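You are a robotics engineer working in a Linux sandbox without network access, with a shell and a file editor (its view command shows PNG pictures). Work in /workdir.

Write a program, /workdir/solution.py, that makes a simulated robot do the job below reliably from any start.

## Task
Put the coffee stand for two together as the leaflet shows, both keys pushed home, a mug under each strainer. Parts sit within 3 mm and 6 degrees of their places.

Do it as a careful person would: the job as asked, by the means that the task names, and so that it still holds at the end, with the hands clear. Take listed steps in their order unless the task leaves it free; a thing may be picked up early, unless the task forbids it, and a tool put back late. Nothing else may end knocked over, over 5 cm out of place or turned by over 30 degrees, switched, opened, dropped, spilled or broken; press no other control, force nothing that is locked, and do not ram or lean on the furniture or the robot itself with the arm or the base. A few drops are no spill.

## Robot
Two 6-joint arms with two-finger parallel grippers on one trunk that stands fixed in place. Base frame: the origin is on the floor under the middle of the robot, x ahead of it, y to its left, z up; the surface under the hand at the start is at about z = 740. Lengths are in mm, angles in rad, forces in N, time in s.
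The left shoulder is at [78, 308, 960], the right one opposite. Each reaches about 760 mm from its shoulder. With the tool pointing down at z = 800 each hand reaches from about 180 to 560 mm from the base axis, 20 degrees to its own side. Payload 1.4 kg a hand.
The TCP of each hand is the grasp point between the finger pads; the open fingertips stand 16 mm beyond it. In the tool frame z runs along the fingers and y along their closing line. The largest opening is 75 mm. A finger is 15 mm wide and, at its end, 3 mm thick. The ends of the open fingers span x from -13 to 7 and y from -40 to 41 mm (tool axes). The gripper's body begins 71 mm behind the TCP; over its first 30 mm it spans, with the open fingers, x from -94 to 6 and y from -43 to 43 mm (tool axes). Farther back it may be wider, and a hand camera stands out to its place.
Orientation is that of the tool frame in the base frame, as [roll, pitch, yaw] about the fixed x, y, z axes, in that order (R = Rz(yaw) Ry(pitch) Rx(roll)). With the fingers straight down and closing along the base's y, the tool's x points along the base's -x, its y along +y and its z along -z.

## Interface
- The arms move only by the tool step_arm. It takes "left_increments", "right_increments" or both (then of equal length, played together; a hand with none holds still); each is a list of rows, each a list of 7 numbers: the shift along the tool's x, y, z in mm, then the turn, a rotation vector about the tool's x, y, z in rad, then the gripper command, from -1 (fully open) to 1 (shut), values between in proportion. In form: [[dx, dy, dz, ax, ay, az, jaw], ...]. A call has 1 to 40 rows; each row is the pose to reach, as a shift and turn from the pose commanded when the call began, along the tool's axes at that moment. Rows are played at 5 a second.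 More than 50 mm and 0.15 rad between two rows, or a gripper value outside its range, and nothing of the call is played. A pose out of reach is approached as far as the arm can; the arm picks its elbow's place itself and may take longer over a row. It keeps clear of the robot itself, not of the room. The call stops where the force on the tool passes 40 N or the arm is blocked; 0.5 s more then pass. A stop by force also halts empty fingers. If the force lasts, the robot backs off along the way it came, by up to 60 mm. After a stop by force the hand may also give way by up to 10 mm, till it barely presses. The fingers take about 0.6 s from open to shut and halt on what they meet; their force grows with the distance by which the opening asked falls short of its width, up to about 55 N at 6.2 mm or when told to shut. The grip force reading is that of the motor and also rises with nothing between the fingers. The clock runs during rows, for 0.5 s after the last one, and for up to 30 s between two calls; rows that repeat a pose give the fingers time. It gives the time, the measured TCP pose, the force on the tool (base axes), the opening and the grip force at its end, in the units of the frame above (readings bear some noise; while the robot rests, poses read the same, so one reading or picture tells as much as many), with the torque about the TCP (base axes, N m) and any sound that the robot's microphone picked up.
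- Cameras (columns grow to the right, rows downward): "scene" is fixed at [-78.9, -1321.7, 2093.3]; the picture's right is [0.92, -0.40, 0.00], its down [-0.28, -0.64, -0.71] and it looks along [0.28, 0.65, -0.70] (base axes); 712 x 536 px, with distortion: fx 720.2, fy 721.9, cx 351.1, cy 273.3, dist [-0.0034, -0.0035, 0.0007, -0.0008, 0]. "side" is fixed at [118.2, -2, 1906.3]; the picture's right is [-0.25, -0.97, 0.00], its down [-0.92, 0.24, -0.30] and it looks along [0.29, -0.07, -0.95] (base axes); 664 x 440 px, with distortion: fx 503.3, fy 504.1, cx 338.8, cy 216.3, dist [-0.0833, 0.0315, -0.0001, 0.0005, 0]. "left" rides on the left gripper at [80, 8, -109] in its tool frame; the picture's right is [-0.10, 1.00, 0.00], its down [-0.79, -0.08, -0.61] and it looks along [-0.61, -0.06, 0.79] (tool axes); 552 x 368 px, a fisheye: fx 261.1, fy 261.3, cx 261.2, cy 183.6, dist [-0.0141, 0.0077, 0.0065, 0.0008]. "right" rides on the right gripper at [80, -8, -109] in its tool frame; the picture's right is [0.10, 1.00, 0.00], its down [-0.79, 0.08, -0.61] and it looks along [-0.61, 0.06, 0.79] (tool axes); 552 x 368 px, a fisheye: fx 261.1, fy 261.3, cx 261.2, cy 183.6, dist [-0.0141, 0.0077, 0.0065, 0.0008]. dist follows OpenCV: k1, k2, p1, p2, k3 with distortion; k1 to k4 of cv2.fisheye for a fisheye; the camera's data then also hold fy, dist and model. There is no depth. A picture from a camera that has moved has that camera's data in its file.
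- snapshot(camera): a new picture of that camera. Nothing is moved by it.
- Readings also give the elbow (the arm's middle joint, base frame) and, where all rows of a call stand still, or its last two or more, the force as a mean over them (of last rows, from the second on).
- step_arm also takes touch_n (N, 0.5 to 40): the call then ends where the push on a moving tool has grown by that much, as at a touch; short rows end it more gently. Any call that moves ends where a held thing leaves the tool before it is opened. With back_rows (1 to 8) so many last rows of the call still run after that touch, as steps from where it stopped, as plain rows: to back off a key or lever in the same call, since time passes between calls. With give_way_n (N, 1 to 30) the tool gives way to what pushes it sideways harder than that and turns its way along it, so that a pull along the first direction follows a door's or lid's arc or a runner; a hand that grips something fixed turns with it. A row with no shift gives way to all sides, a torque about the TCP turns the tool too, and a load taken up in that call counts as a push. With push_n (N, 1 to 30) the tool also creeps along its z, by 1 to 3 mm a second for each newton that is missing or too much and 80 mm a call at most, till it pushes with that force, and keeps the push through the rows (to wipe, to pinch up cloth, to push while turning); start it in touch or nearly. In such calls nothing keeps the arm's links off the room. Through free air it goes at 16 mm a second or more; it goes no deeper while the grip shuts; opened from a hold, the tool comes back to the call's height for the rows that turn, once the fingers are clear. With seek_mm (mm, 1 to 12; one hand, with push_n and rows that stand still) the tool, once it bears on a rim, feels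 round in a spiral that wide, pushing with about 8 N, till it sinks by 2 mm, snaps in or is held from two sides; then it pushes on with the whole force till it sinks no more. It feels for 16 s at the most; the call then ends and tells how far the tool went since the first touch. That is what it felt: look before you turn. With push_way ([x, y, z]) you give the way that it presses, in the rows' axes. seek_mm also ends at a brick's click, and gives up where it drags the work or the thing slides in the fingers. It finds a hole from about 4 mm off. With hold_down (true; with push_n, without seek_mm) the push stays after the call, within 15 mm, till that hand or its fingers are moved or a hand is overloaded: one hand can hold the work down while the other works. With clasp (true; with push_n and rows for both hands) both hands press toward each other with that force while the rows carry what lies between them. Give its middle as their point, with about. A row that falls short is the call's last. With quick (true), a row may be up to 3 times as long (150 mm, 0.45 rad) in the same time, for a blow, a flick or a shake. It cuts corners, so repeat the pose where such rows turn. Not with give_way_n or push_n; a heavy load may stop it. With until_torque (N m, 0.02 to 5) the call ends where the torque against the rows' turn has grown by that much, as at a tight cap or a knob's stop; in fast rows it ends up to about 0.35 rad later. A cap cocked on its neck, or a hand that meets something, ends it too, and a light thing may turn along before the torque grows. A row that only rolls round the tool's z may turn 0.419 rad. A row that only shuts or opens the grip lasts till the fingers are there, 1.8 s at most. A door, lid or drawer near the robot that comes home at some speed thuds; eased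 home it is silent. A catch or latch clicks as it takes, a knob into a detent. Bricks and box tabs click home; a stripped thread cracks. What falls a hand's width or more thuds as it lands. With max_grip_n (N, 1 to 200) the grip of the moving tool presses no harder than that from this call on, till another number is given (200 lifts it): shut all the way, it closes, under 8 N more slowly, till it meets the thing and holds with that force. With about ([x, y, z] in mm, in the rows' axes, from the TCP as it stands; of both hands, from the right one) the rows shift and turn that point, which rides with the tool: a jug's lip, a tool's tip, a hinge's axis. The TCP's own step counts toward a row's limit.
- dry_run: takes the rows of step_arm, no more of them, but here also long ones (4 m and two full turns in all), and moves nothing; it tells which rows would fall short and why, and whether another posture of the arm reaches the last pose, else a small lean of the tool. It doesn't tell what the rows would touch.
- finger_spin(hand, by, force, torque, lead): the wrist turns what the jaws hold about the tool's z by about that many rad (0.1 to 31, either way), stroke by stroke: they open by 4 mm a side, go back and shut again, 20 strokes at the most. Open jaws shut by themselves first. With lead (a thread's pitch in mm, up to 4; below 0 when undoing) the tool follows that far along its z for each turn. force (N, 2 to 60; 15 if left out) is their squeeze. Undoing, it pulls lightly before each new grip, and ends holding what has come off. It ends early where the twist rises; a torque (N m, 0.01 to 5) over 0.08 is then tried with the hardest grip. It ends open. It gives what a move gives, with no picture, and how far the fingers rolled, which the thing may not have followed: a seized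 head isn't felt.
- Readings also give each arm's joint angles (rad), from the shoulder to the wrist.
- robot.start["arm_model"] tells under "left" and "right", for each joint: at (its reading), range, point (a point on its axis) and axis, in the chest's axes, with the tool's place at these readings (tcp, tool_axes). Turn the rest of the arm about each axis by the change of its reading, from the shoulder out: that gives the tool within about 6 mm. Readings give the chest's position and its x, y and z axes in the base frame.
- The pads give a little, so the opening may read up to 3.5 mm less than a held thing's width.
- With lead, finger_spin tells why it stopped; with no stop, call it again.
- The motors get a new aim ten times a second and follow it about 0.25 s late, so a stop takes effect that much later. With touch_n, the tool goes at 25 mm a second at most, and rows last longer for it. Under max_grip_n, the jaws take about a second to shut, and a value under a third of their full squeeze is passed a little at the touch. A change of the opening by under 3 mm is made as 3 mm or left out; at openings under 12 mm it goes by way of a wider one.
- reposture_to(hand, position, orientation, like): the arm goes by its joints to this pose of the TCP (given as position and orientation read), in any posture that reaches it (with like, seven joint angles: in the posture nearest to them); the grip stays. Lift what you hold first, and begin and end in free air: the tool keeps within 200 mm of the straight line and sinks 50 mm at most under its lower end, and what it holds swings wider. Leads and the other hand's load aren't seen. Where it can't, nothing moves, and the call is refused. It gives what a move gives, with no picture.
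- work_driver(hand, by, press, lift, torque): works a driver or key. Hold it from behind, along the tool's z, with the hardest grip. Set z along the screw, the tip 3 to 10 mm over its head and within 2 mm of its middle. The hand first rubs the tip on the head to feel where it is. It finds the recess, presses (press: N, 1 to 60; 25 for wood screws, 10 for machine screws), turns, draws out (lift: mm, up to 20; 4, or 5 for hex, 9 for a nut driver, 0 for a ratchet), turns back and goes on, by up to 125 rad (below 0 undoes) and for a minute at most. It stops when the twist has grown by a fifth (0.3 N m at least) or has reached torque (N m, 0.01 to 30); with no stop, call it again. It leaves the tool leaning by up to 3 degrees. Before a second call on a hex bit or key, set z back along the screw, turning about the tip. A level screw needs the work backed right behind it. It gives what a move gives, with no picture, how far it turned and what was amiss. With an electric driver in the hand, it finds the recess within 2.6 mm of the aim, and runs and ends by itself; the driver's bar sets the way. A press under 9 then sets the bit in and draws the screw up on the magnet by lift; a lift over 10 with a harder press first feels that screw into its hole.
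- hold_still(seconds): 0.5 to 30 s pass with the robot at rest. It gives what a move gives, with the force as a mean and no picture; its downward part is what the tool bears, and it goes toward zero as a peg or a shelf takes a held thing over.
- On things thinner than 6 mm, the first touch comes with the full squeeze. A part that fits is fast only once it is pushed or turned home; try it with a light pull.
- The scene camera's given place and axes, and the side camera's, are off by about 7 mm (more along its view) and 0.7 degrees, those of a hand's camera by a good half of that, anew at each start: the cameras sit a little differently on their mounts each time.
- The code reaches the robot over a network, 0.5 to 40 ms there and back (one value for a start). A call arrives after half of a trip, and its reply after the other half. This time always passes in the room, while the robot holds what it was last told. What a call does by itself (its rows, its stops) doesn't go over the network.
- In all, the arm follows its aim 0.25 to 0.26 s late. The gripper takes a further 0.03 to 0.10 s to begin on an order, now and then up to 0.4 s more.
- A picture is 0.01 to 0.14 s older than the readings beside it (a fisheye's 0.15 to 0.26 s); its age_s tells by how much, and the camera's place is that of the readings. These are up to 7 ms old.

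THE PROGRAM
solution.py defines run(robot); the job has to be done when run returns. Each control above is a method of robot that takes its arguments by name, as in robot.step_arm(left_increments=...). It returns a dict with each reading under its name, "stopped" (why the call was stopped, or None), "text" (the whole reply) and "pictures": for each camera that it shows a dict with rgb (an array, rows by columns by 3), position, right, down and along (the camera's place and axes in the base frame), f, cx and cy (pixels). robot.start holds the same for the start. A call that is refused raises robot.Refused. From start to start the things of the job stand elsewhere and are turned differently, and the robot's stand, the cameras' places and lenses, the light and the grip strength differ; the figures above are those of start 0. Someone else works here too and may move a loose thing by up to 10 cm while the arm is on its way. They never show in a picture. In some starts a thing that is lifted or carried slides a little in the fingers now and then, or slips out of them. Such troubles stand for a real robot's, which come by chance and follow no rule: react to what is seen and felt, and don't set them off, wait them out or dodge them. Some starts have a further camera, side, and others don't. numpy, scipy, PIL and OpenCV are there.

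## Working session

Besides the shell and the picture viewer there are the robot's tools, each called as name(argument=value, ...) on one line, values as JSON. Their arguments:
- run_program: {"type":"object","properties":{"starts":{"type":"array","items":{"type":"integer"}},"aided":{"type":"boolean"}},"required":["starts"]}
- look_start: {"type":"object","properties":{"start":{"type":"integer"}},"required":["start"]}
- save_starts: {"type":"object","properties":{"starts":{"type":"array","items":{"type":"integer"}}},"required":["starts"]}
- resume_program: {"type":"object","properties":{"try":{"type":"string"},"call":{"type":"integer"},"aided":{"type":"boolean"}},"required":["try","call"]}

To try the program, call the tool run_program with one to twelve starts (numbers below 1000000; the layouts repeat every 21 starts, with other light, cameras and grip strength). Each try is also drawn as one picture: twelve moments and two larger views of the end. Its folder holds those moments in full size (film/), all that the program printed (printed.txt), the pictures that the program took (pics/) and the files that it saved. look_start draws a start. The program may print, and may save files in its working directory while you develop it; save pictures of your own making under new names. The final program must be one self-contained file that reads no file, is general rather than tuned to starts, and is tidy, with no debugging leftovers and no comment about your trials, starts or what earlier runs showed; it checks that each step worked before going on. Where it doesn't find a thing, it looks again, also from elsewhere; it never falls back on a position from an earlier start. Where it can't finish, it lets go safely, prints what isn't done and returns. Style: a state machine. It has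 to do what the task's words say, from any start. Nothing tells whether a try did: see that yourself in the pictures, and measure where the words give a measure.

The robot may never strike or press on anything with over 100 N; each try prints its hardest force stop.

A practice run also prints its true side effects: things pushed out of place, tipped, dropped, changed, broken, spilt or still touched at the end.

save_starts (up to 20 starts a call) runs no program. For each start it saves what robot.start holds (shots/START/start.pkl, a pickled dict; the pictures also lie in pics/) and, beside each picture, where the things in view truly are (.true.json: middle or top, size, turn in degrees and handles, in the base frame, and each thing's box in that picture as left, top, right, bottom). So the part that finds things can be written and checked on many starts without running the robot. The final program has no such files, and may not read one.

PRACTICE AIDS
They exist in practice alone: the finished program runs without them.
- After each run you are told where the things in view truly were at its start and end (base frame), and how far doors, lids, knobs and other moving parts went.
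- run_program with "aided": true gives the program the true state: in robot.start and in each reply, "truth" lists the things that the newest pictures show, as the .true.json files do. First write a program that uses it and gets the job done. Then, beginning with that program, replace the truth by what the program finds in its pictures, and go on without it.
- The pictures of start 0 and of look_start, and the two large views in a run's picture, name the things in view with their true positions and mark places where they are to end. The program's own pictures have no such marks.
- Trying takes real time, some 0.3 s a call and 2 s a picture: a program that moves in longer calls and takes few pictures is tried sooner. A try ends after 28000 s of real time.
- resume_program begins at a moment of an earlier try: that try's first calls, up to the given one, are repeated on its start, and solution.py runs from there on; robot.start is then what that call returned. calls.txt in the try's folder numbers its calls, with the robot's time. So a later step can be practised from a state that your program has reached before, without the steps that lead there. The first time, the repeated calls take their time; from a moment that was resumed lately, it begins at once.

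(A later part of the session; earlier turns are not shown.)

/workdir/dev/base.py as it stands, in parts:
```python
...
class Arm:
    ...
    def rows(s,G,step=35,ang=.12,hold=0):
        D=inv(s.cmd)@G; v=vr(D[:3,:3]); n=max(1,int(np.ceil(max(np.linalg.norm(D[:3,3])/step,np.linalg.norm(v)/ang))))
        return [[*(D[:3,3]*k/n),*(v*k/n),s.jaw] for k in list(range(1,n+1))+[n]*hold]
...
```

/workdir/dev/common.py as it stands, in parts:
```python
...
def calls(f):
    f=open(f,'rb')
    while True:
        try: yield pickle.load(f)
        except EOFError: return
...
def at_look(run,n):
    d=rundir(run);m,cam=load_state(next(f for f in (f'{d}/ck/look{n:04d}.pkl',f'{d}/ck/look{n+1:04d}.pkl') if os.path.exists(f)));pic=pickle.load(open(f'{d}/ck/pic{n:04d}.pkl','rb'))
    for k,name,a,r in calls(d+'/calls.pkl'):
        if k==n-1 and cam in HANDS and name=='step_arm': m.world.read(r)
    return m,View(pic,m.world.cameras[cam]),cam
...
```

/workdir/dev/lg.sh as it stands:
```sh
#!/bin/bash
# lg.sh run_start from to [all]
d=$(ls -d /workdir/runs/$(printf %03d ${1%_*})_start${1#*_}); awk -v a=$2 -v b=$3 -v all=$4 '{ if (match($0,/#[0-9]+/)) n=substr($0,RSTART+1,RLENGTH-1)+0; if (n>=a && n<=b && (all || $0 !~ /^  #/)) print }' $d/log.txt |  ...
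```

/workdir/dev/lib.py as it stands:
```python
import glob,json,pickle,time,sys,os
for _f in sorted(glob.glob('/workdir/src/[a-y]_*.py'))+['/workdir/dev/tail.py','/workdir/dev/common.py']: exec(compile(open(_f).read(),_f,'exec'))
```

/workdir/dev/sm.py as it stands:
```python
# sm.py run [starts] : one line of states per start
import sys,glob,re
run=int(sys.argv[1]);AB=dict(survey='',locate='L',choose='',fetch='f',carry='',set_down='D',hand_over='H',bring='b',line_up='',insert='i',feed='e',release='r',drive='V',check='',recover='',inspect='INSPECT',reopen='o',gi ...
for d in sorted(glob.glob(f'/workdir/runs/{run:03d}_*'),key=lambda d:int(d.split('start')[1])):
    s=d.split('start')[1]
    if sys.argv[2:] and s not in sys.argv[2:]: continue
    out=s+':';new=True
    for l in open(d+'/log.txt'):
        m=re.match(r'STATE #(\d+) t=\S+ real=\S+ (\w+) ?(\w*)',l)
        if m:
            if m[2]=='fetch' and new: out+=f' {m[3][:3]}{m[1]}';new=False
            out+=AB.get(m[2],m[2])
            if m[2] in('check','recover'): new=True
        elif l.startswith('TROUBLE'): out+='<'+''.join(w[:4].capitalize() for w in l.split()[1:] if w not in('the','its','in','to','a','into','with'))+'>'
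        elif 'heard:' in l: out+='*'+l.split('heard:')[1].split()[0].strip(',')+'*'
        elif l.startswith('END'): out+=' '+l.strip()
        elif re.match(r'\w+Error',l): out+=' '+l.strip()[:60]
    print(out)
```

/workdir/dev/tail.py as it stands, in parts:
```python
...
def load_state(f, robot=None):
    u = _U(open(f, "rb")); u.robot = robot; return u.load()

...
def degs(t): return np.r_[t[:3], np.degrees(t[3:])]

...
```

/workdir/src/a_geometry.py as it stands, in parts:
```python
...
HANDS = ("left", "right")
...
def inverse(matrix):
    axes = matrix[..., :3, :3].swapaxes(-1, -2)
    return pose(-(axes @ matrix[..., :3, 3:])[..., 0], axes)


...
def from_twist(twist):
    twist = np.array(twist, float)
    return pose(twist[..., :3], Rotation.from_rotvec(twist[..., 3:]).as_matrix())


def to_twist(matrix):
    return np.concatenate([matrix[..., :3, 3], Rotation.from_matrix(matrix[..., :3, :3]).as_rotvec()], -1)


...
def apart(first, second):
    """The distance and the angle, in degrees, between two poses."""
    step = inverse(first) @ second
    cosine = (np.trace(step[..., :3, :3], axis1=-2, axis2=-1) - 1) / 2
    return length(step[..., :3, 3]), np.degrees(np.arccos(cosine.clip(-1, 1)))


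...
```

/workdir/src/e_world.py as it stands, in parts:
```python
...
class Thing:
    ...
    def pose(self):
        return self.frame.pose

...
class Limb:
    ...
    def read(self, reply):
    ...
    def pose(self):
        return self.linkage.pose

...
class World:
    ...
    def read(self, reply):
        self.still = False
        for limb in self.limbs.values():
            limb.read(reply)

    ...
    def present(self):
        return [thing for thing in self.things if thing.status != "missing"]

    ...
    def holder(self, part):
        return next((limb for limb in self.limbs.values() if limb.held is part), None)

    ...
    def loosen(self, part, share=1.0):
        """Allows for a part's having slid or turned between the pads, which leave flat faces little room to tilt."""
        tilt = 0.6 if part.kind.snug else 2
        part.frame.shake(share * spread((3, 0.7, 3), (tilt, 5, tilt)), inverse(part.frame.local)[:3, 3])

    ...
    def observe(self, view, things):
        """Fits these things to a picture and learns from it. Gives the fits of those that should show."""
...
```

```bash
cd /workdir; python3 dev/sm.py 26; sed -n 150,189p src/b_shapes.py; grep -c "" runs/026_start74/log.txt; grep -n "TROUBLE" runs/026_start{73,74,80,84}/log.txt
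```

```text
73:L dis38fb<DishHasLeftFing>L dis69fbir dis121f<DishIsn'WherItWas>L dis133fbir mug198fbir mug262fbiirINSPECT pos358fbir pos428fDfbir boa552fbir key634fbierV key732fDfbierVINSPECTooo cre902fDfb<CresHasShifFing>D cre1009fb<CresHasShifFing>D cre1068fb<CresHasShifFing>bir str1161fDfbir str1297fDfbirINSPECToo END real=2263
74:L dis54fbii<DishHasShifFing>Hbir dis194fbir mug253fbir mug313fbiirINSPECT key427fDfD<PostHasLeftFing>L pos509fDfbir pos629fHbir boa732fbir key804fbierV key895fDfbierVINSPECTooo cre1069fb<CresHasLeftFing>L cre1118f<RighArmWasStop>bir str1192fbir str1278fDfbirINSPECToo END real=2327
75:L dis48fbir dis113fbir mug179fbiiir mug305fDfbirINSPECT pos431fDfbir pos547fDfbiir boa697fbir key778fbierV key872fDfbierVINSPECTooo cre1047fbir str1117fDfbir str1254fDfbirINSPECToo END real=2168
76:L dis42fbir dis104fDfbir mug201fbir mug274fbiirINSPECT pos390fbir pos467fDfbir boa588fbir key670fbierV key758fDfbieierVINSPECTooo cre968fbir str1036fDfbir str1177fDfbirINSPECToo END real=2078
77:L dis42fbir dis103fbir mug161fbir mug234fDfbiirINSPECT pos396fbir pos460fDfbir boa583fbir key662fbierV key759fDfbierVINSPECTooo cre936fbir str1004fDfbir str1140fDfbirINSPECToo END real=2047
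78:L dis46fbir dis100f<DishIsn'WherItWas>L dis110fbir mug174fbir mug248fbirINSPECT pos334fDfbir pos461fDfbir boa592fbir key678fbierV key775fHHbierVINSPECTooo cre958fDfbir str1075fDfbiiir str1267fDfbirINSPECToo END real=2230
79:L dis43fbir dis99fbir mug154fbir mug228fbirINSPECT pos311fbir pos390fDfbir boa514fDfbir key631fDfbierV key769fDfbierVINSPECTooo cre934fbir str996fDfbir str1126fDfbirINSPECToo END real=2030
80:L dis41f<FingDon'HoldDish>L dis71fbir dis130fDfbir mug230fbir mug302fbirINSPECT pos389fbir pos457fHbir boa565fbir key640fbierV key730fDfbierVINSPECTooo cre925fHbir str1025fDfbiir str1202fDfbirINSPECToo END real=2202
81:L dis43fbir dis96fbir mug147fbir mug220fDfbirINSPECT boa349fDfDfbir pos519fDfbir boa636fbir key711fbierV key799fDfbierVINSPECTooo cre973fbir str1041fDfbir str1183f<StraIsn'WherItWas>L str1195fDfbiiirINSPECToo END real=2202
82:L dis43fDfbir dis150fDfb<DishHasLeftFing>L dis242fbir mug301fbir mug372fbirINSPECT pos452fDfbir pos571fDfbir boa690fbir key766fbierV key859fDfbierVINSPECTooo cre1028fbir str1107fDfbir str1253fDfbirINSPECToo END real=2252
83:L dis50fbir dis111fbir mug168fbiir mug261fbirINSPECT pos341fDfbir pos460fDfbir boa573fbir key654fbierV key744fDfbierVINSPECTooo cre940fb<CresHasShifFing>HHbir str1070fDfbir str1203fDfbirINSPECToo END real=2174
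84:L dis47fbir dis108fbiir mug192fbir mug254fDfbirINSPECT boa380fDfHbir pos532fDfbir<PostSitsBadl>L pos669fbir boa735fbir key807fbierV key902fDfbierVINSPECTooo cre1086fbir str1147fDfbir str1279fDfbirINSPECToo END real=2315
    def joined(parts):
        return Edges(*map(np.concatenate, zip(*[vars(part).values() for part in parts])))


# Colours against the table's, in logarithms (brightness, red to green, green to blue): in glare, in shade, scatter.
COLOURS = {
    "table": ((0.5, -0.05, -0.08), (-0.9, 0.09, 0.13), 0.03),
    "teak": ((-0.1, 0.14, -0.1), (-1.0, 0.34, 0.25), 0.045),
    "rosewood": ((-0.3, 0.1, -0.29), (-1.0, 0.55, -0.16), 0.05),
    "ebony": ((-0.7, 0.02, -0.26), (-1.6, 0.15, -0.08), 0.06),
    "clay": ((-0.1, 0.2, -0.15), (-1.1, 0.68, 0.4), 0.1),
    "red": ((-0.2, 0.65, -0.1), (-0.6, 1.15, 0.65), 0.16),
    "blue": ((-0.3, -0.2, -0.58), (-0.7, -0.7, -1.0), 0.1),
    "white": ((0.8, -0.17, -0.32), (-0.1, -0.12, -0.24), 0.04),
    "grey": ((-0.6, -0.18, -0.34), (-1.8, -0.17, -0.33), 0.04),
}

SIDES = (-1, 1)
CUP_X, POST_X, CREST_Y = 56.0, 125.0, 42.5
BASE = Shape(
    "rosewood", [box((-155, 155), (-70, 70), (0, 33))],
    [Bore(circle(36.5, 33, side * CUP_X), (0, 0, -5), through=False) for side in SIDES]
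    + [Bore(oblong(6.3, 15.4, 33, side * POST_X), (0, 0, -21), through=False) for side in SIDES])
BOARD = Shape(
    "teak", [box((-105, 105), (-55, 55), (0, 14)), box((-158, 158), (-26, 26), (0, 14))],
    [Bore(circle(37, 14, side * CUP_X), (0, 0, -14)) for side in SIDES]
    + [Bore(oblong(6.5, 15.5, 14, side * POST_X), (0, 0, -14)) for side in SIDES]
    + [Bore(oblong(10.5, 4.3, 14, 0, CREST_Y), (0, 0, -14))])
POST = Shape(
    "teak", [box((-9, 9), (-25, 25), (20, 195)), loft(oblong(5, 14, 0), oblong(6, 15, 1.7), oblong(6, 15, 20)),
             loft(oblong(6, 15, 195), oblong(6, 15, 231), oblong(4.2, 13, 234))],
    [Bore(np.array([[6, -4.3, 209], [6, 4.3, 209], [6, 4.3, 223], [6, -4.3, 223]]), (-12, 0, 0))])
KEY = Shape(
    "ebony", [box((-24, -6), (-9, 9), (0, 20)),
              loft(box((-6, 15.5), (-4, 4), (0, 12)), box([24], (-2.2, 2.2), (0, 7.3)))])
CREST = Shape(
    "red", [loft(*[box((-x, x), (-4, 4), [z]) for x, z in ((40, 12), (40, 37.5), (26, 56.3), (1, 64))]),
            loft(oblong(8.8, 3, 0), oblong(10, 4, 1.5), oblong(10, 4, 12))])
DISH = Shape("clay", [loft(circle(33.6, 0), circle(35, 16))], [Bore(circle(31.5, 16), (0, 0, -12), through=False)])
MUG_HANDLE = [ball((x, 0, z), 2.8) for x, z in ((27, 51), (43.2, 49.5), (47, 42.8), (46, 22.2), (27, 13.8))]
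2113
runs/026_start73/log.txt:71:TROUBLE the dish has left the fingers
runs/026_start73/log.txt:183:TROUBLE the dish isn't where it was
runs/026_start73/log.txt:1452:TROUBLE the crest has shifted in the fingers
runs/026_start73/log.txt:1539:TROUBLE the crest has shifted in the fingers
runs/026_start73/log.txt:1642:TROUBLE the crest has shifted in the fingers
runs/026_start74/log.txt:148:TROUBLE the dish has shifted in the fingers
runs/026_start74/log.txt:708:TROUBLE the post has left the fingers
runs/026_start74/log.txt:1614:TROUBLE the crest has left the fingers
runs/026_start74/log.txt:1675:TROUBLE the right arm was stopped
runs/026_start80/log.txt:74:TROUBLE the fingers don't hold the dish
runs/026_start84/log.txt:932:TROUBLE the post sits badly
```

```bash
cd /workdir; W=210 dev/lg.sh 26_73 955 1105 | grep -v "^STATE.*\(recover\|choose\)" | head -70
```

```text
STATE #967 t=1196 real=1567 carry crest
LOOK #969 left 2.1s lea:0.71/224 cre:0.92/79 | 
 crest held in base [-379.8 87.9 32.2 -0.6 0.9 89.1] sd [1.93 0.72 0.65 0.7 0.72 0.54] off grasp [-0.4 0.4 -0.3 -0.3 -0.6 -0.4]
 TRUTH [-380. 88. 64.] yaw 89.0 tilt 0 est-truth [0.3 0.4 0.2]
PLAN crest 0.2s left w8 tcp[-0.8 0.4 53.1] z[0.91 0. -0.41] > seat [538.6 -51.5 950.4] cost 2.4
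STATE #969 t=1196 real=1569 bring crest
LOOK #975 left 2.6s boa:0.71/398 cre:0.80/83 lea:0.54/69 pos:0.69/45 | crest~7
 crest held in base [7.3 43.7 235.2 0.1 -7.9 0.3] sd [2.03 0.5 0.44 0.67 0.9 0.52] off grasp [-0.5 0.4 -1.2 -0.4 7.3 -0.4]
 TRUTH [-1. 44. 266.] yaw 1.0 tilt 0 est-truth [3.9 -0.4 0.9]
LOOK #978 right 2.6s boa:0.73/421 pos:0.65/125 cre:0.72/88 lea:0.60/78 str:0.83/90 key:0.74/38 str:0.88/32 bas:0.94/15 | crest~7
 crest held in base [0.9 44. 235.4 0.5 -4.5 0.2] sd [0.44 0.53 0.35 0.66 0.56 0.5] off grasp [-1.2 0.4 1.9 -0.3 3.9 -0.7]
 TRUTH [-1. 44. 266.] yaw 1.0 tilt 0 est-truth [-0.6 -0.3 1.3]
TROUBLE the crest has shifted in the fingers
STATE #978 t=1210 real=1589 carry crest
LOOK #979 left 1.9s boa:0.72/403 cre:0.82/83 lea:0.52/69 pos:0.75/44 | crest~7
 crest held in base [7.4 43.7 234.8 0.3 -10.2 0.3] sd [1.87 0.48 0.42 0.65 0.83 0.51] off grasp [-1.9 0.5 0.3 -0.3 9.6 -0.5]
 TRUTH [-1. 44. 266.] yaw 1.0 tilt 0 est-truth [2.8 -0.5 0.3]
LOOK #980 right 1.5s boa:0.73/416 pos:0.63/126 cre:0.48/88 lea:0.60/79 str:0.84/75 key:0.77/38 str:0.86/31 bas:0.95/15 | crest~5
 crest held in base [2.6 44. 235.1 0.6 -8.2 0.3] sd [0.44 0.46 0.3 0.64 0.57 0.5] off grasp [-2.2 0.4 3.2 -0.1 7.6 -0.8]
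 TRUTH [-1. 44. 266.] yaw 1.0 tilt 0 est-truth [-0.9 -0.3 0.8]
PLAN crest 0.3s left w8 tcp[3.2 0.4 53.3] z[0.84 0. -0.54] > stop [580.8 328.8 744.1] cost 9.0
STATE #980 t=1210 real=1593 set_down crest
LOOK #985 left 2.1s lea:0.71/231 cre:0.82/95 | crest~5
 crest held in base [-377.5 89.8 40.9 1. -1.4 89.1] sd [2. 0.81 0.74 0.64 0.81 0.51] off grasp [-2. 0.6 0.2 -0.3 9.7 -0.5]
 TRUTH [-378. 86. 74.] yaw 90.0 tilt 8 est-truth [0.4 3. -1.1]
LOOK #1009 left 1.9s lea:0.67/236 cre:0.92/69 bas:0.66/36 | 
 crest loose in base [-380.5 83.5 4.2 -0. -0.2 89.] sd [1.95 0.84 0.49 0.45 0.49 0.97]
 TRUTH [-380. 81. 36.] yaw 90.0 tilt 0 est-truth [-0.5 2.5 0.2]
PLAN crest 0.0s left w8 tcp[-27. 0. 49.6] z[0.91 0. -0.42] > seat [538.8 -51.6 950.5] cost 5.3
STATE #1009 t=1242 real=1631 fetch crest
LOOK #1012 left 1.6s lea:0.67/203 pos:0.81/57 cre:0.89/50 boa:0.74/53 bas:0.63/38 key:0.77/13 | 
 crest loose in base [-380.1 83.4 4.3 -0. -0.3 88.9] sd [1.8 0.55 0.43 0.42 0.47 0.57]
 TRUTH [-380. 81. 36.] yaw 90.0 tilt 0 est-truth [-0.2 2.4 0.3]
STATE #1025 t=1255 real=1644 carry crest
LOOK #1027 left 2.6s lea:0.68/235 cre:0.88/62 boa:0.81/33 bas:0.72/20 | 
 crest held in base [-378.6 81.4 32.1 -0.8 0.8 88.2] sd [2.25 0.63 0.63 0.74 0.82 0.56] off grasp [1.3 0.2 -0.1 -0.1 -0.2 -0.3]
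 TRUTH [-378. 80. 63.] yaw 89.0 tilt 1 est-truth [-0.6 2. 1.1]
PLAN crest 0.0s left w8 tcp[-27.6 0.2 48.4] z[0.91 0. -0.42] > seat [538.9 -51.6 950.5] cost 2.8
STATE #1027 t=1256 real=1647 bring crest
LOOK #1034 left 2.2s boa:0.73/320 lea:0.55/73 cre:0.76/72 pos:0.48/45 pos:0.71/34 str:0.69/14 | crest~9
 crest held in base [10.1 43.8 238. 0.1 -12.8 0.2] sd [2.41 0.5 0.56 0.72 0.91 0.54] off grasp [-5.2 0.3 -1.9 -0.2 12.5 -0.2]
 TRUTH [-1. 44. 269.] yaw 1.0 tilt 0 est-truth [4. -0.3 0.2]
LOOK #1037 right 2.5s boa:0.72/416 pos:0.64/126 cre:0.45/92 lea:0.60/81 str:0.80/82 key:0.76/38 str:0.87/36 bas:0.94/16 | 
 crest held in base [10.3 43.7 238. 0.1 -12.8 0.2] sd [2.41 0.51 0.57 0.72 0.91 0.54] off grasp [-5.2 0.3 -1.9 -0.2 12.5 -0.2]
 TRUTH [-1. 44. 269.] yaw 0.0 tilt 0 est-truth [4.2 -0.4 0.2]
TROUBLE the crest has shifted in the fingers
STATE #1037 t=1270 real=1667 carry crest
LOOK #1038 left 2.0s boa:0.76/323 lea:0.55/73 cre:0.84/65 pos:0.42/44 pos:0.69/36 str:0.70/13 | 
 crest held in base [11.5 43.6 237.8 0.1 -13.3 0.1] sd [2.38 0.48 0.6 0.72 0.9 0.54] off grasp [-5.6 0.3 -2.7 -0.3 13.1 -0.2]
 TRUTH [-1. 44. 269.] yaw 0.0 tilt 0 est-truth [5.1 -0.5 -0.1]
LOOK #1039 right 2.1s boa:0.74/416 pos:0.62/125 cre:0.42/94 lea:0.58/79 str:0.80/72 key:0.75/38 str:0.87/36 bas:0.93/16 | 
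 crest held in base [11.5 43.6 237.8 0.1 -13.3 0.1] sd [2.38 0.48 0.6 0.72 0.9 0.54] off grasp [-5.6 0.3 -2.7 -0.3 13.1 -0.2]
 TRUTH [-1. 44. 269.] yaw 0.0 tilt 0 est-truth [5.1 -0.5 -0.1]
PLAN crest 1.2s left w8 tcp[-27.1 0.3 55.9] z[0.79 0. -0.62] > stop [581.2 328.7 744.1] cost 9.6
STATE #1039 t=1270 real=1673 set_down crest
LOOK #1044 left 2.1s lea:0.70/226 cre:0.81/67 bas:0.75/30 | 
 crest held in base [-378.1 85.1 36.4 -0.9 0.6 89.2] sd [2.49 0.72 0.85 0.72 0.95 0.54] off grasp [-5.4 0.4 -3. -0.3 13.1 -0.4]
 TRUTH [-378. 80. 69.] yaw 90.0 tilt 14 est-truth [-0.2 5.7 -0.6]
LOOK #1068 left 2.1s lea:0.65/224 cre:0.94/66 pos:0.85/59 bas:0.61/56 boa:0.78/31 | 
 crest loose in base [-380.5 81.6 4.2 0. -0.2 89.4] sd [2.09 0.58 0.49 0.45 0.5 0.69]
 TRUTH [-380. 78. 36.] yaw 90.0 tilt 0 est-truth [-0.6 3.5 0.2]
PLAN crest 0.1s left w8 tcp[-0.6 0. 52.6] z[0.91 0. -0.42] > seat [539.3 -51.7 950.5] cost 5.8
STATE #1068 t=1303 real=1709 fetch crest
LOOK #1071 left 1.6s lea:0.67/218 cre:0.91/74 boa:0.85/40 pos:0.77/29 bas:0.55/28 | 
 crest loose in base [-380.2 81. 4.2 -0.1 -0.3 89.2] sd [1.81 0.5 0.43 0.41 0.47 0.47]
 TRUTH [-380. 78. 36.] yaw 90.0 tilt 0 est-truth [-0.3 3. 0.2]
STATE #1091 t=1323 real=1727 carry crest
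LOOK #1093 left 2.1s lea:0.71/225 cre:0.89/82 | 
 crest held in base [-380.1 80.2 33.9 -0.2 0.5 88.8] sd [1.9 0.71 0.65 0.7 0.73 0.54] off grasp [-0.9 0.4 0.9 -0.2 -0.9 -0.4]
 TRUTH [-380. 78. 65.] yaw 89.0 tilt 0 est-truth [0.1 2.4 0.9]
```

```bash
cd /workdir; sed -n 1655,1690p runs/026_start74/log.txt | sed -E 's/ +/ /g' | cut -c1-330; echo; W=200 dev/lg.sh 26_84 600 700 | head -48
```

```text
 #1126 1398.6 r n1 d[ 0.7 -0. 10.8] p[707.4 -52.5 820. ] F[-6.1 -3.1 1. ] g37.8 0.0 
 #1127 1399.5 r n1 d[ 0.7 -1.4 10.9] p[717.6 -56.5 815.5] F[-11.7 -5.8 2.2] g37.8 0.0 
 #1128 1400.2 r n1 d[-0.3 -0.3 6.5] p[722.4 -60. 812.4] F[-4.3 -1.8 1. ] g37.8 0.1 
 #1129 1401.1 r n1 d[-0.5 0.3 6.2] p[728.1 -61.7 810.6] F[-12.9 -5.3 3.3] g37.8 0.1 
 #1130 1401.8 r n1 d[-0.9 -0.5 6.3] p[733.4 -64.6 809.1] F[-9.2 -5. 2.5] g37.8 0.1 
 #1131 1402.5 r n1 d[-0.5 -0.7 6.3] p[738.2 -68.7 807.5] F[-0.6 1.3 0.5] g37.8 0.1 
 #1132 1403.8 r n3 d[0. 0. 0.] p[736.3 -73.5 809.8] F[4.2 2.8 2.6] g12.8 59.6 {'max_grip_n': 200} 
!! None | right joints allow a turn about the tool's z of: [0.873, -0.175]
 #1133 1404.5 r n1 d[-5.8 4. -2.3] p[735.7 -73.9 811. ] F[6.3 3.7 0.1] g12.6 59.6 
 #1134 1405.5 r n1 d[-9. 6.9 -3.5] p[734.2 -72.1 812.1] F[-3.1 -2. 0.4] g12.4 60.5 
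 #1135 1406.4 r n2 d[-13.3 8.9 -3.7] p[733.7 -73.9 814.7] F[16. 7.1 -4.8] g12.0 59.9 
 #1136 1407.3 r n2 d[-15.2 11.8 -5.1] p[731.9 -73.5 815.8] F[ 1.2 -1.2 -5.3] g11.5 60.3 
 #1137 1408.2 r n2 d[-13. 10.6 -3. ] p[731. -73.5 818.2] F[ 6.8 2.4 -7.3] g10.9 59.7 
 #1138 1409.1 r n2 d[-11.8 9.9 -2.1] p[730.1 -73.9 818.2] F[-9.1 -6.4 -6.2] g10.5 59.6 
 #1139 1410.0 r n2 d[-11.8 10.3 -1.6] p[729. -74.4 820.5] F[11.7 4.5 -8.8] g9.9 60.0 
 #1140 1411.0 r n2 d[-10.4 10.1 -0.4] p[726.6 -75.1 821.9] F[ 11. 3.7 -13.5] g9.0 60.5 
 #1141 1411.9 r n2 d[-9.4 10.7 1.2] p[725.7 -79.5 821.7] F[-16.5 -8.7 -7.5] g8.4 59.7 
STATE #1141 t=1412 real=1855 carry crest
 #1142 1413.1 r n1 d[0. 0. 0.] p[722.7 -79.6 816.4] F[ 8.7 6.9 -1.3] g7.6 59.5 
!! stopped in row 1 (right hand): the arm was blocked; the commanded pose is now the measured one | right joints allow a turn about the tool's z of: [1.047, -0.175] stops so far: 1 stopped in row 1 (right hand): the arm was blocked; the commanded pose is now the measured one
TROUBLE the right arm was stopped
STATE #1142 t=1413 real=1856 recover crest
STATE #1142 t=1413 real=1856 carry crest
 #1143 1413.8 r n1 d[0. 0. 0.] p[722.2 -79.9 816.9] F[ 9.6 7.6 -0.3] g7.3 59.9 
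LOOK #1144 right 2.8s lea:0.64/210 cre:0.82/71 | crest~4
 crest held in base [-384.8 78.7 14.2 22.9 19.5 92.1] sd [4.92 1.19 0.96 0.82 2. 0.59] off grasp [-7.1 -0.6 -2.4 0.4 1.3 0.6]
 TRUTH [-367.7 79.2 44. ] yaw 90.0 tilt 26 est-truth [-2.6 -1.2 -1.3] base [421.0, -279.0] -135.0
PLAN crest 0.1s right w8 tcp[-6.1 -0.6 63.1] z[ 0.9 -0.01 -0.44] > seat [ 444.3 -308.5 950. ] cost 2.2
STATE #1144 t=1414 real=1859 bring crest
 #1145 1417.1 r n11 d[-251.9 42. -164.2] p[ 618.2 -130. 1101.5] F[7.9 1.2 1.9] g6.9 59.9 
 #1146 1419.6 r n10 d[ 42.9 -163.4 -198.7] p[ 448.5 -322.6 1055.3] F[0.9 0.8 0.2] g6.9 59.9 
 #1147 1420.5 r n2 d[7.1 5.4 4. ] p[ 444.2 -319. 1046.5] F[ 1.3 -1.2 1.5] g6.9 60.0 
 #1148 1421.2 r n1 d[0. 0. 0.] p[ 444.2 -319.1 1046.5] F[ 1.2 -1.2 0.9] g6.9 59.8 
LOOK #1149 right 2.4s boa:0.74/375 cre:0.54/82 pos:0.76/37 key:0.57/13 | crest~6
 crest held in base [ -5.4 42.6 235. -8.4 -0.2 -179.5] sd [2.54 0.56 0.54 0.72 0.98 0.56] off grasp [-7. -0.8 -3.5 0.6 6.4 0.6]
 TRUTH [ -2.8 43.8 267. ] yaw 179.0 tilt 6 est-truth [ 0.4 -1.1 -0.1] base [421.0, -279.0] -135.0

LOOK #600 left 2.1s boa:0.68/301 pos:0.68/129 mug:0.68/116 str:0.55/50 lea:0.63/47 bas:0.76/32 | post~6
 post held in base [127.3 -2.1 52.1 -1.4 1.2 179.9] sd [2.78 0.68 1.2 0.36 0.87 0.97] off grasp [3.6 0.1 -0.2 0.3 2.2 0.5]
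 TRUTH [123. -1. 161.] yaw -1.0 tilt 1 est-truth [2.6 0.5 8.]
LOOK #604 right 3.7s boa:0.77/282 pos:0.53/213 bas:0.66/171 lea:0.77/137 pos:0.78/132 mug:0.69/106 mug:0.74/85 dis:0.81/41 dis:0.74/20 | 
 post held in base [127.5 -4. 49.1 -2.9 2.3 179.4] sd [0.82 0.55 0.38 0.29 0.43 0.7] off grasp [0.4 -0.2 0.4 -0.5 3.1 0.8]
 TRUTH [123. -2. 161.] yaw -1.0 tilt 1 est-truth [0.8 1.1 5.]
STATE #604 t=754 real=1033 line_up post
LOOK #609 left 2.1s boa:0.69/294 mug:0.78/152 pos:0.68/109 lea:0.52/53 bas:0.72/34 str:0.59/35 | 
 post held in base [123.1 1.2 40.6 -1.5 0.7 -179.7] sd [2.38 0.55 1.28 0.3 1.02 0.74] off grasp [0.6 -0.3 -0.1 -0.3 2.3 0.5]
 TRUTH [124. -1. 153.] yaw 0.0 tilt 3 est-truth [1. 1.2 4.6]
LOOK #610 right 2.7s boa:0.76/282 pos:0.54/215 bas:0.67/172 lea:0.80/141 pos:0.78/128 mug:0.73/107 mug:0.78/84 dis:0.79/37 dis:0.80/20 | post~5
 post held in base [119.7 1.1 37.1 3.1 -0.7 179.8] sd [0.94 0.5 0.5 0.27 0.52 0.58] off grasp [-2.8 -0.5 -1. -0.7 1.3 0.3]
 TRUTH [124. -1. 153.] yaw 0.0 tilt 3 est-truth [-0.4 1.2 1.1]
STATE #610 t=759 real=1041 insert post
LOOK #635 left 3.5s mug:0.77/261 boa:0.70/236 pos:0.61/89 lea:0.50/49 bas:0.77/26 str:0.58/25 | 
 post held in base [130.5 -0.9 22.1 -3.4 0.5 179.6] sd [2.9 0.61 1.35 0.31 1.29 0.63] off grasp [-2.8 -0.4 -1.3 -0.7 2.3 0.2]
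 TRUTH [127. -1. 138.] yaw 0.0 tilt 1 est-truth [-0.8 0.8 1.]
LOOK #636 right 3.7s boa:0.76/281 pos:0.48/205 lea:0.78/139 bas:0.64/136 pos:0.75/117 mug:0.70/109 mug:0.80/84 dis:0.80/35 dis:0.74/22 | 
 post held in base [127.4 -1. 21.7 -1.1 0.5 179.3] sd [1.16 0.57 0.55 0.29 0.61 0.52] off grasp [-2.9 -0.5 -1.4 -1.1 0.9 -0.]
 TRUTH [127. -1. 137.] yaw 0.0 tilt 1 est-truth [-1. 0.7 1.7]
STATE #636 t=778 real=1077 release post
STATE #644 t=790 real=1090 check post
LOOK #646 left 1.9s boa:0.72/256 mug:0.75/218 pos:0.57/154 lea:0.50/77 str:0.54/44 bas:0.72/31 | 
 post fitted in base [130. 0.4 24.2 -2.8 -0.1 179.9] sd [2.4 0.99 0.57 0.39 0.95 1.83]
 TRUTH [125. 0. 130.] yaw 0.0 tilt 0 est-truth [1.3 0.2 11.1]
LOOK #652 right 2.9s pos:0.67/258 bas:0.63/224 lea:0.65/171 mug:0.73/153 mug:0.79/124 dis:0.57/66 pos:0.68/53 dis:0.73/47 key:0.85/24 key:0.81/22 cre:0.79/20 | 
 post fitted in base [126.6 -0.5 23.8 0.6 -0.3 -179.4] sd [0.83 1.3 0.46 0.43 0.32 0.84]
 TRUTH [125. 0. 130.] yaw 0.0 tilt 0 est-truth [0.8 -0.1 10.8]
LOOK #656 right 2.6s pos:0.64/203 lea:0.79/115 mug:0.79/53 bas:0.80/42 mug:0.87/37 pos:0.80/29 key:0.71/24 dis:0.71/15 | 
 post fitted in base [126.1 0. 25.2 -0.3 0.4 179.3] sd [1.33 0.92 0.39 0.3 0.38 1.75]
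 TRUTH [125. 0. 130.] yaw 0.0 tilt 0 est-truth [0.6 0.5 12.2]
LOOK #660 right 1.7s boa:0.80/486 pos:0.46/239 lea:0.63/106 str:0.77/80 str:0.80/45 bas:0.88/29 | 
 post fitted in base [126.2 1. 26. 0.2 -0.2 -178.9] sd [1.01 1.29 0.4 0.37 0.33 0.84]
 TRUTH [125. 0. 130.] yaw 0.0 tilt 0 est-truth [0.9 1.3 13.]
TROUBLE the post sits badly
STATE #660 t=826 real=1124 recover post
STATE #660 t=826 real=1124 choose post
LOOK #662 side 1.6s boa:0.75/275 lea:0.95/216 bas:0.82/154 str:0.83/76 str:0.82/74 mug:0.75/63 mug:0.78/54 pos:0.56/53 pos:0.78/33 dis:0.79/33 dis:0.80/30 key:0.85/24 cre:0.81/22 key:0.75/19 | 
 post loose in base [125.6 0.4 26. 0.2 -0.4 -179.1] sd [0.88 1.14 0.4 0.35 0.29 0.79]
 TRUTH [125. 0. 130.] yaw 0.0 tilt 0 est-truth [0.4 0.8 13.]
STATE #662 t=830 real=1128 locate post
LOOK #666 right 4.7s pos:0.58/227 lea:0.84/126 bas:0.89/72 pos:0.68/55 mug:0.85/51 mug:0.85/42 key:0.75/25 dis:0.58/16 dis:0.91/11 | post~15
 post loose in base [122.1 0.9 11. 0.3 0.1 179.5] sd [1.66 0.95 0.61 0.29 0.4 1.41]
 TRUTH [125. 0. 130.] yaw 0.0 tilt 0 est-truth [-2.6 1. -2.]
STATE #666 t=838 real=1137 choose post
LOOK #669 side 1.6s boa:0.74/275 lea:0.95/216 bas:0.82/155 str:0.83/76 str:0.81/74 mug:0.76/63 mug:0.78/54 pos:0.76/46 pos:0.78/33 dis:0.75/31 dis:0.81/30 key:0.84/23 cre:0.83/22 key:0.75/19 | 
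 post loose in base [124.6 0.4 11.8 0.1 0.2 179.7] sd [1.16 0.91 0.44 0.28 0.34 1.21]
 TRUTH [125. 0. 130.] yaw 0.0 tilt 0 est-truth [-0.3 0.7 -1.2]
```

```bash
cd /workdir; W=190 dev/lg.sh 26_74 1069 1118 all | grep -v "^!! None" | sed -n '1,200p' | awk 'NR<=4 || NR>14' | head -60
```

```text
LOOK #1069 side 1.3s boa:0.73/212 lea:0.81/152 bas:0.76/57 str:0.80/38 mug:0.70/16 pos:0.58/15 mug:0.73/15 | 
 key fitted in base [125. 0. 222. 0. 0. 180.] sd [0.5 0.5 0.5 0.15 0.15 0.15]
 TRUTH [125.9 0. 232.] yaw 179.0 tilt 0 est-truth [-0.9 -0. 0.]
PLAN crest 1.4s right w8 tcp[7.6 4.2 56.6] z[-0.89 -0.34 -0.32] > seat [444.4 -308.5 950.] cost 16.2
 #1077 1319.0 r n1 d[-0.1 -2.6 11.2] p[710.3 -54.9 820.6] F[3.6 2.1 -1.8] g38.0 0.1 
 #1078 1319.7 r n1 d[0.9 -1.3 9.5] p[717.6 -57.2 815.6] F[-11.9 -6.1 2.6] g38.0 0.1 
 #1079 1320.4 r n1 d[-0.2 -0.3 6.5] p[722.9 -60.5 814.] F[0.1 0.6 -0.3] g38.0 0.0 
 #1080 1321.1 r n1 d[-0.2 -0.3 6.8] p[729.3 -62.4 811.7] F[-5.7 -3.2 1.1] g38.0 0.1 
 #1081 1321.9 r n1 d[-1.1 -0.9 6.5] p[734.4 -65.6 810.1] F[5.8 4.2 -2.5] g38.0 0.2 
 #1082 1322.7 r n1 d[-0.8 -0.8 6.8] p[739.8 -70.8 807.9] F[-12.2 -6.2 2.8] g38.0 0.0 
 #1083 1323.6 r n2 d[0.6 0.8 -0.3] p[740.6 -69.4 807.9] F[-4.9 -2.2 1.3] g38.0 0.0 
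 #1084 1324.9 r n3 d[0. 0. 0.] p[740.8 -71.5 810.8] F[7.1 3. 1.9] g14.3 59.5 {'max_grip_n': 200} 
 #1085 1325.6 r n1 d[-5.8 4. -2.4] p[740.1 -71.7 810.9] F[-5.4 -3.1 2.4] g14.1 60.4 
 #1086 1326.3 r n1 d[-9.7 7.2 -3.6] p[738.8 -70.5 812.1] F[-6.9 -5.6 -0.9] g13.9 59.8 
 #1087 1327.3 r n2 d[-13.7 9.4 -4.1] p[738.4 -70.5 814.2] F[-2.8 -4.1 -2.8] g13.7 60.0 
 #1088 1328.4 r n2 d[-16.7 11.5 -5.2] p[738.3 -70.1 816.2] F[9.4 0. -7.7] g13.4 60.1 
 #1089 1329.4 r n2 d[-14. 9.4 -4.] p[737.5 -69.7 818.4] F[19.3 3.9 -12.] g13.4 59.7 
 #1090 1330.3 r n2 d[-13. 8.6 -3.] p[737. -70. 819.6] F[17. 2.6 -11.8] g13.2 60.2 
 #1091 1331.2 r n2 d[-12.3 8.5 -2.5] p[736.3 -69.9 820.7] F[17.1 3.2 -16.1] g13.0 60.0 
 #1092 1332.1 r n2 d[-11.8 8.2 -1.7] p[735.7 -69.8 821.9] F[17.1 2.9 -14.1] g12.6 59.9 
 #1093 1333.0 r n2 d[-11.3 7.8 -0.9] p[735.2 -69.9 823.2] F[9.9 -1. -15.9] g12.4 60.0 
STATE #1093 t=1333 real=1768 carry crest
 #1094 1333.8 r n1 d[0. 0. 0.] p[734.8 -69.7 823.4] F[17. 4.7 -14.5] g12.4 60.6 
LOOK #1095 right 2.1s lea:0.69/177 cre:0.36/87 | crest~5
 crest held in base [-403.8 73.2 18.5 -24.6 21.5 -80.5] sd [8.57 1.86 4.31 1.18 6.93 1.16] off grasp [-5.7 0. -1.7 -0. -0.4 0.]
 TRUTH [-376.2 83.4 40.] yaw 90.0 tilt 8 est-truth [-11.7 -8.1 6.2]
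 #1096 1337.7 l n15 d[-123.9 -338.7 100.8] p[572.3 439. 973.8] F[-7.4 -4.3 -1.7] g75.0 0.1 
 #1097 1341.0 l n14 d[-59.1 -267.3 278.5] p[692.6 90.8 849.4] F[7.8 -0.8 -2.] g75.0 0.0 
 #1098 1341.7 l n1 d[0. 0. 0.] p[692.7 90.7 848.8] F[-0.1 -0.2 1.] g75.0 0.1 
LOOK #1099 left 2.3s lea:0.69/118 cre:0.45/107 bas:0.57/52 boa:0.25/14 pos:0.83/18 | crest~7
 crest held in base [-405.4 70.8 13.5 -24.1 19.9 -81.7] sd [1.89 2.27 1.06 1.28 0.76 1.02] off grasp [-11.7 -0.5 -4.9 -1.4 -1.4 0.5]
 TRUTH [-376.2 82. 40.] yaw 90.0 tilt 8 est-truth [-14.1 -9. 1.6]
LOOK #1100 right 1.6s lea:0.72/182 cre:0.37/67 | 
 crest held in base [-405. 71.1 13.4 -24.1 19.9 -81.7] sd [1.86 2.23 1.05 1.28 0.76 1.02] off grasp [-11.2 -0.6 -4.9 -1.4 -1.3 0.5]
 TRUTH [-376.2 82. 40.] yaw 90.0 tilt 8 est-truth [-13.7 -8.6 1.5]
 #1101 1345.9 l n15 d[-90.7 7.1 -379.] p[573.6 437.3 972.7] F[6. 2.9 1.5] g75.0 0.1 
 #1102 1349.2 l n14 d[180.9 -101.4 -310.6] p[207.5 496.8 1018.2] F[1.7 2.2 2.7] g75.0 0.1 
PLAN crest 0.0s right w8 tcp[6.7 0.6 67.8] z[-0.92 -0.02 -0.4] > seat [444.3 -308.5 950.] cost 2.0
STATE #1102 t=1349 real=1792 bring crest
 #1103 1352.6 r n14 d[-134.4 64.3 -67.4] p[740.2 -72.2 961.3] F[-0.3 0.1 -1.] g0.0 46.2 
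!! stopped in row 9 (right hand): the held thing left the tool; the commanded pose is now the measured one | right joints allow a turn about the tool's z of: [1.222, -0.698] stopped in row 9
TROUBLE the crest has left the fingers
STATE #1103 t=1353 real=1795 recover crest
STATE #1103 t=1353 real=1795 choose crest
 #1104 1355.6 r n12 d[-287.5 -243.2 -167.6] p[613.9 -437.6 1106.2] F[8.1 -1.4 3.2] g0.0 46.2 
 #1105 1358.3 r n11 d[85.5 -338.1 -237.9] p[206.2 -499.6 1024.5] F[2.2 -1.4 3.2] g0.0 46.3 
LOOK #1106 side 1.1s boa:0.74/212 lea:0.81/152 bas:0.78/56 str:0.78/38 mug:0.69/16 pos:0.57/15 mug:0.74/15 str:0.90/14 | crest:missing>loose
 crest loose in base [-381.6 75.7 3.8 0.1 0. -89.2] sd [4.37 2.16 3.41 2.46 3.19 3.]
 TRUTH [-379.7 81.3 36.] yaw 90.0 tilt 0 est-truth [-1.9 -5.7 -0.2]
STATE #1106 t=1358 real=1801 locate crest
 #1107 1362.7 r n16 d[-102.3 450.6 -18.5] p[616.8 -298.8 1086.9] F[6.3 -0.2 4.5] g0.0 45.9 
 #1108 1366.4 r n16 d[97.6 270.4 184.1] p[675.8 -49.4 861.5] F[-8.5 -3.9 0.8] g0.0 46.0 
 #1109 1368.0 r n3 d[0. 0. 0.] p[677.1 -49. 862.8] F[1.1 0.1 -0.1] g75.0 0.0 {'max_grip_n': 200} 
 #1110 1368.7 r n1 d[0. 0. 0.] p[677.1 -49. 862.8] F[0.8 0.1 0.2] g75.0 0.1 
LOOK #1111 right 4.3s cre:0.86/89 | 
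 crest loose in base [-381.1 78.8 3.8 0. -0.1 90.] sd [1.8 1.93 1.87 1.19 1.25 0.82]
 TRUTH [-379.7 81.3 36.] yaw 90.0 tilt 0 est-truth [-1.4 -2.6 -0.2]
 #1112 1374.3 r n15 d[-67.7 10.2 -66.7] p[602. -5.6 906.3] F[3.5 2.6 0.7] g75.0 0.2 
 #1113 1377.6 r n14 d[30.6 -67.8 68.8] p[664.5 -66.1 857.] F[0.9 -0.1 -0.5] g75.0 0.0 
 #1114 1378.3 r n1 d[0. 0. 0.] p[664.5 -66.3 856.7] F[-1. -0.5 0.3] g75.0 0.0 
```

```bash
cd /workdir; cat dev/zoom.py; export OMP_NUM_THREADS=1; python3 dev/zoom.py 3 420 26_73:969,975,978,1027,1034,1037:crest 2>&1 | tail -3
```

```text
# zoom.py cols size run:n[,n][:part] ... -> tmp/a.png ; refits with the current code
exec(open('/workdir/dev/lib.py').read())
cols,S=int(sys.argv[1]),int(sys.argv[2]);ims=[]
for a in sys.argv[3:]:
    r,ns,*nm=a.split(':')
    for n in ns.split(','):
        m,v,cam=at_look(r,int(n));w=m.world
        fits=w.observe(v,[t for t in w.present() if t.shape.clear])
        p=max([t for t in fits if t.name==nm[0]],key=lambda t:fits[t].points) if nm else m.part
        C=inverse(v.frame.pose);e=visible_edges(v,p.shape,C@p.pose,w.blockers(v.frame)(p),3);u,nr,_=v.project(e,C@p.pose)
        off,fd=v.nearest_edges(u,nr,1.0)
        c=(u.max(0)+u.min(0))/2;h=np.ptp(u,axis=0).max()/2+12;k=S/(2*h)
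        M=np.array([[k,0,S/2-k*c[0]],[0,k,S/2-k*c[1]]])
        im=cv2.warpAffine(np.ascontiguousarray((255*(v.rgb/np.percentile(v.rgb,98)).clip(0,1)**.6).astype('uint8')[...,::-1]),M,(S,S),flags=cv2.INTER_CUBIC)
        if not os.environ.get('RAW'):
          for x,f in zip(u,fd): cv2.circle(im,tuple(np.round((M@np.r_[x,1])*16).astype(int)),16,(0,255,0) if f>.45 else (255,0,255),-1,cv2.LINE_AA,4)
        cv2.putText(im,f'{r}:{n} q{fits[p].quality:.2f}' if p in fits else 'nofit',(4,16),0,.55,(0,255,255),1);ims.append(im)
sheet(ims,cols)
```

View /workdir/tmp/a.png

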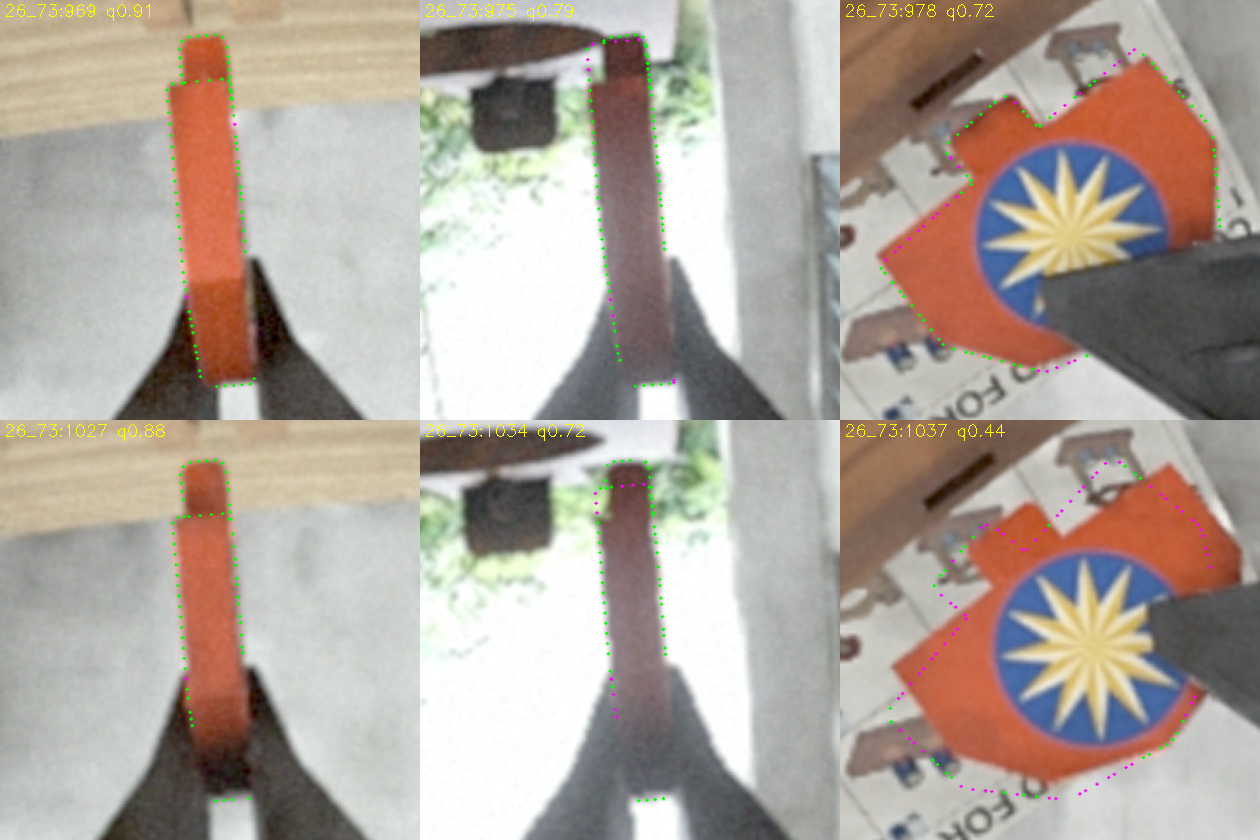

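```bash
cd /workdir; export OMP_NUM_THREADS=1; cat > dev/t_lead.py <<'EOF'
# t_lead.py run : how far the command is from the reading after fine moves
exec(open('/workdir/dev/lib.py').read())
for d in sorted(glob.glob(f'/workdir/runs/{int(sys.argv[1]):03d}_*')):
    aim={};out=[]
    R=lambda r,h:pose(r[h+'_position'],Rotation.from_euler('xyz',r[h+'_orientation']).as_matrix())
    m,_=load_state(sorted(glob.glob(d+'/ck/[0-9]*.pkl'))[0]);aim={h:m.arms[h].aim for h in HANDS}
    for n,name,k,r in calls(d+'/calls.pkl'):
        if name!='step_arm': continue
        h='left' if 'left_increments' in k else 'right';rows=np.array(k[h+'_increments'])
        aim[h]=aim[h]@from_twist(rows[-1,:6]) if not r['stopped'] and 'as far as the arm can' not in r['text'] else R(r,h)
        if len(rows)<7: out.append((apart(aim[h],R(r,h))[0],n,apart(aim[h],R(r,h))[1]))
    out.sort(reverse=True);print(d[-7:],'median %.0f p99 %.0f'%(np.median([o[0] for o in out]),np.percentile([o[0] for o in out],99)),[(int(a),n,int(g)) for a,n,g in out[:4]])
EOF
python3 dev/t_lead.py 26; python3 dev/t_lead.py 25 | cut -c1-120
cat > dev/t_loose.py <<'EOF'
# t_loose.py run:n ... : a look with the held part loosened first
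exec(open('/workdir/dev/lib.py').read())
for a in sys.argv[1:]:
    r,n=a.split(':')
    for share in (0,1,1.5):
        m,v,cam=at_look(r,int(n));w=m.world;p=m.part;w.loosen(p,share)
        fits=w.observe(v,[t for t in w.present() if t.shape.clear]);print(a,share,'q%.2f'%fits[p].quality,degs(to_twist(inverse(m.base.pose)@p.pose)),degs(to_twist(inverse(w.holder(p).grasp.tools)@inverse(p.frame.local))))
EOF
python3 dev/t_loose.py 26_73:978 26_73:1037 26_84:604
```

```text
start73 median 3 p99 18 [(23, 534, 2), (22, 409, 2), (22, 1143, 2), (21, 938, 3)]
start74 median 3 p99 59 [(117, 1141, 18), (115, 1093, 17), (115, 1094, 16), (103, 1092, 15)]
start75 median 3 p99 16 [(21, 583, 0), (19, 1099, 2), (19, 529, 1), (19, 1303, 2)]
start76 median 3 p99 17 [(22, 1018, 3), (21, 570, 1), (21, 855, 3), (20, 449, 2)]
start77 median 3 p99 16 [(19, 564, 1), (19, 604, 3), (19, 603, 3), (18, 269, 3)]
start78 median 3 p99 19 [(27, 499, 2), (23, 1122, 2), (22, 1057, 3), (22, 498, 1)]
start79 median 3 p99 16 [(19, 667, 1), (19, 428, 0), (17, 978, 2), (17, 467, 2)]
start80 median 3 p99 15 [(20, 843, 3), (20, 1007, 3), (18, 767, 1), (17, 842, 2)]
start81 median 3 p99 16 [(23, 1023, 3), (21, 369, 3), (21, 370, 3), (20, 371, 3)]
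start82 median 3 p99 17 [(24, 609, 1), (23, 1089, 3), (21, 486, 0), (20, 1088, 3)]
start83 median 3 p99 15 [(21, 1251, 1), (20, 441, 1), (19, 1052, 3), (18, 555, 1)]
start84 median 3 p99 17 [(24, 632, 1), (22, 396, 3), (20, 631, 1), (18, 1129, 2)]
26_73:978 0 q0.72 [  0.89  43.97 235.38   0.48  -4.51   0.19] [-1.24  0.39  1.9  -0.28  3.94 -0.74]
26_73:978 1 q0.91 [ -0.62  43.4  236.27  -0.    -0.6    0.19] [ 0.48  0.45  0.65 -0.44  0.01 -0.35]
26_73:978 1.5 q0.92 [ -0.64  43.33 236.32  -0.07  -0.52   0.22] [ 0.55  0.44  0.65 -0.45 -0.07 -0.28]
26_73:1037 0 q0.45 [ 10.32  43.73 238.02   0.13 -12.78   0.17] [-5.17  0.27 -1.89 -0.22 12.51 -0.24]
26_73:1037 1 q0.91 [ -0.74  43.64 239.74  -0.06  -0.69   0.14] [ 2.59  0.17  1.79 -0.3   0.42 -0.12]
26_73:1037 1.5 q0.91 [ -0.82  43.52 239.84  -0.19  -0.47   0.19] [ 2.83  0.2   1.8  -0.31  0.2   0.02]
26_84:604 0 q0.39 [127.47  -2.23  51.99  -1.35   1.24 179.92] [ 3.59  0.06 -0.17  0.33  2.17  0.52]
26_84:604 1 q0.63 [120.26  -2.07  45.12   2.     1.04 179.85] [-3.23  0.07 -1.53  0.35  0.03  0.39]
26_84:604 1.5 q0.60 [119.61  -1.65  44.87   2.44   0.74 179.53] [-3.45  0.   -1.65  0.21 -0.25  0.06]Traceback (most recent call last):
  File "/workdir/dev/t_lead.py", line 6, in <module>
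    m,_=load_state(sorted(glob.glob(d+'/ck/[0-9]*.pkl'))[0]);aim={h:m.arms[h].aim for h in HANDS}
                   ~~~~~~~~~~~~~~~~~~~~~~~~~~~~~~~~~~~~~^^^
IndexError: list index out of range
```

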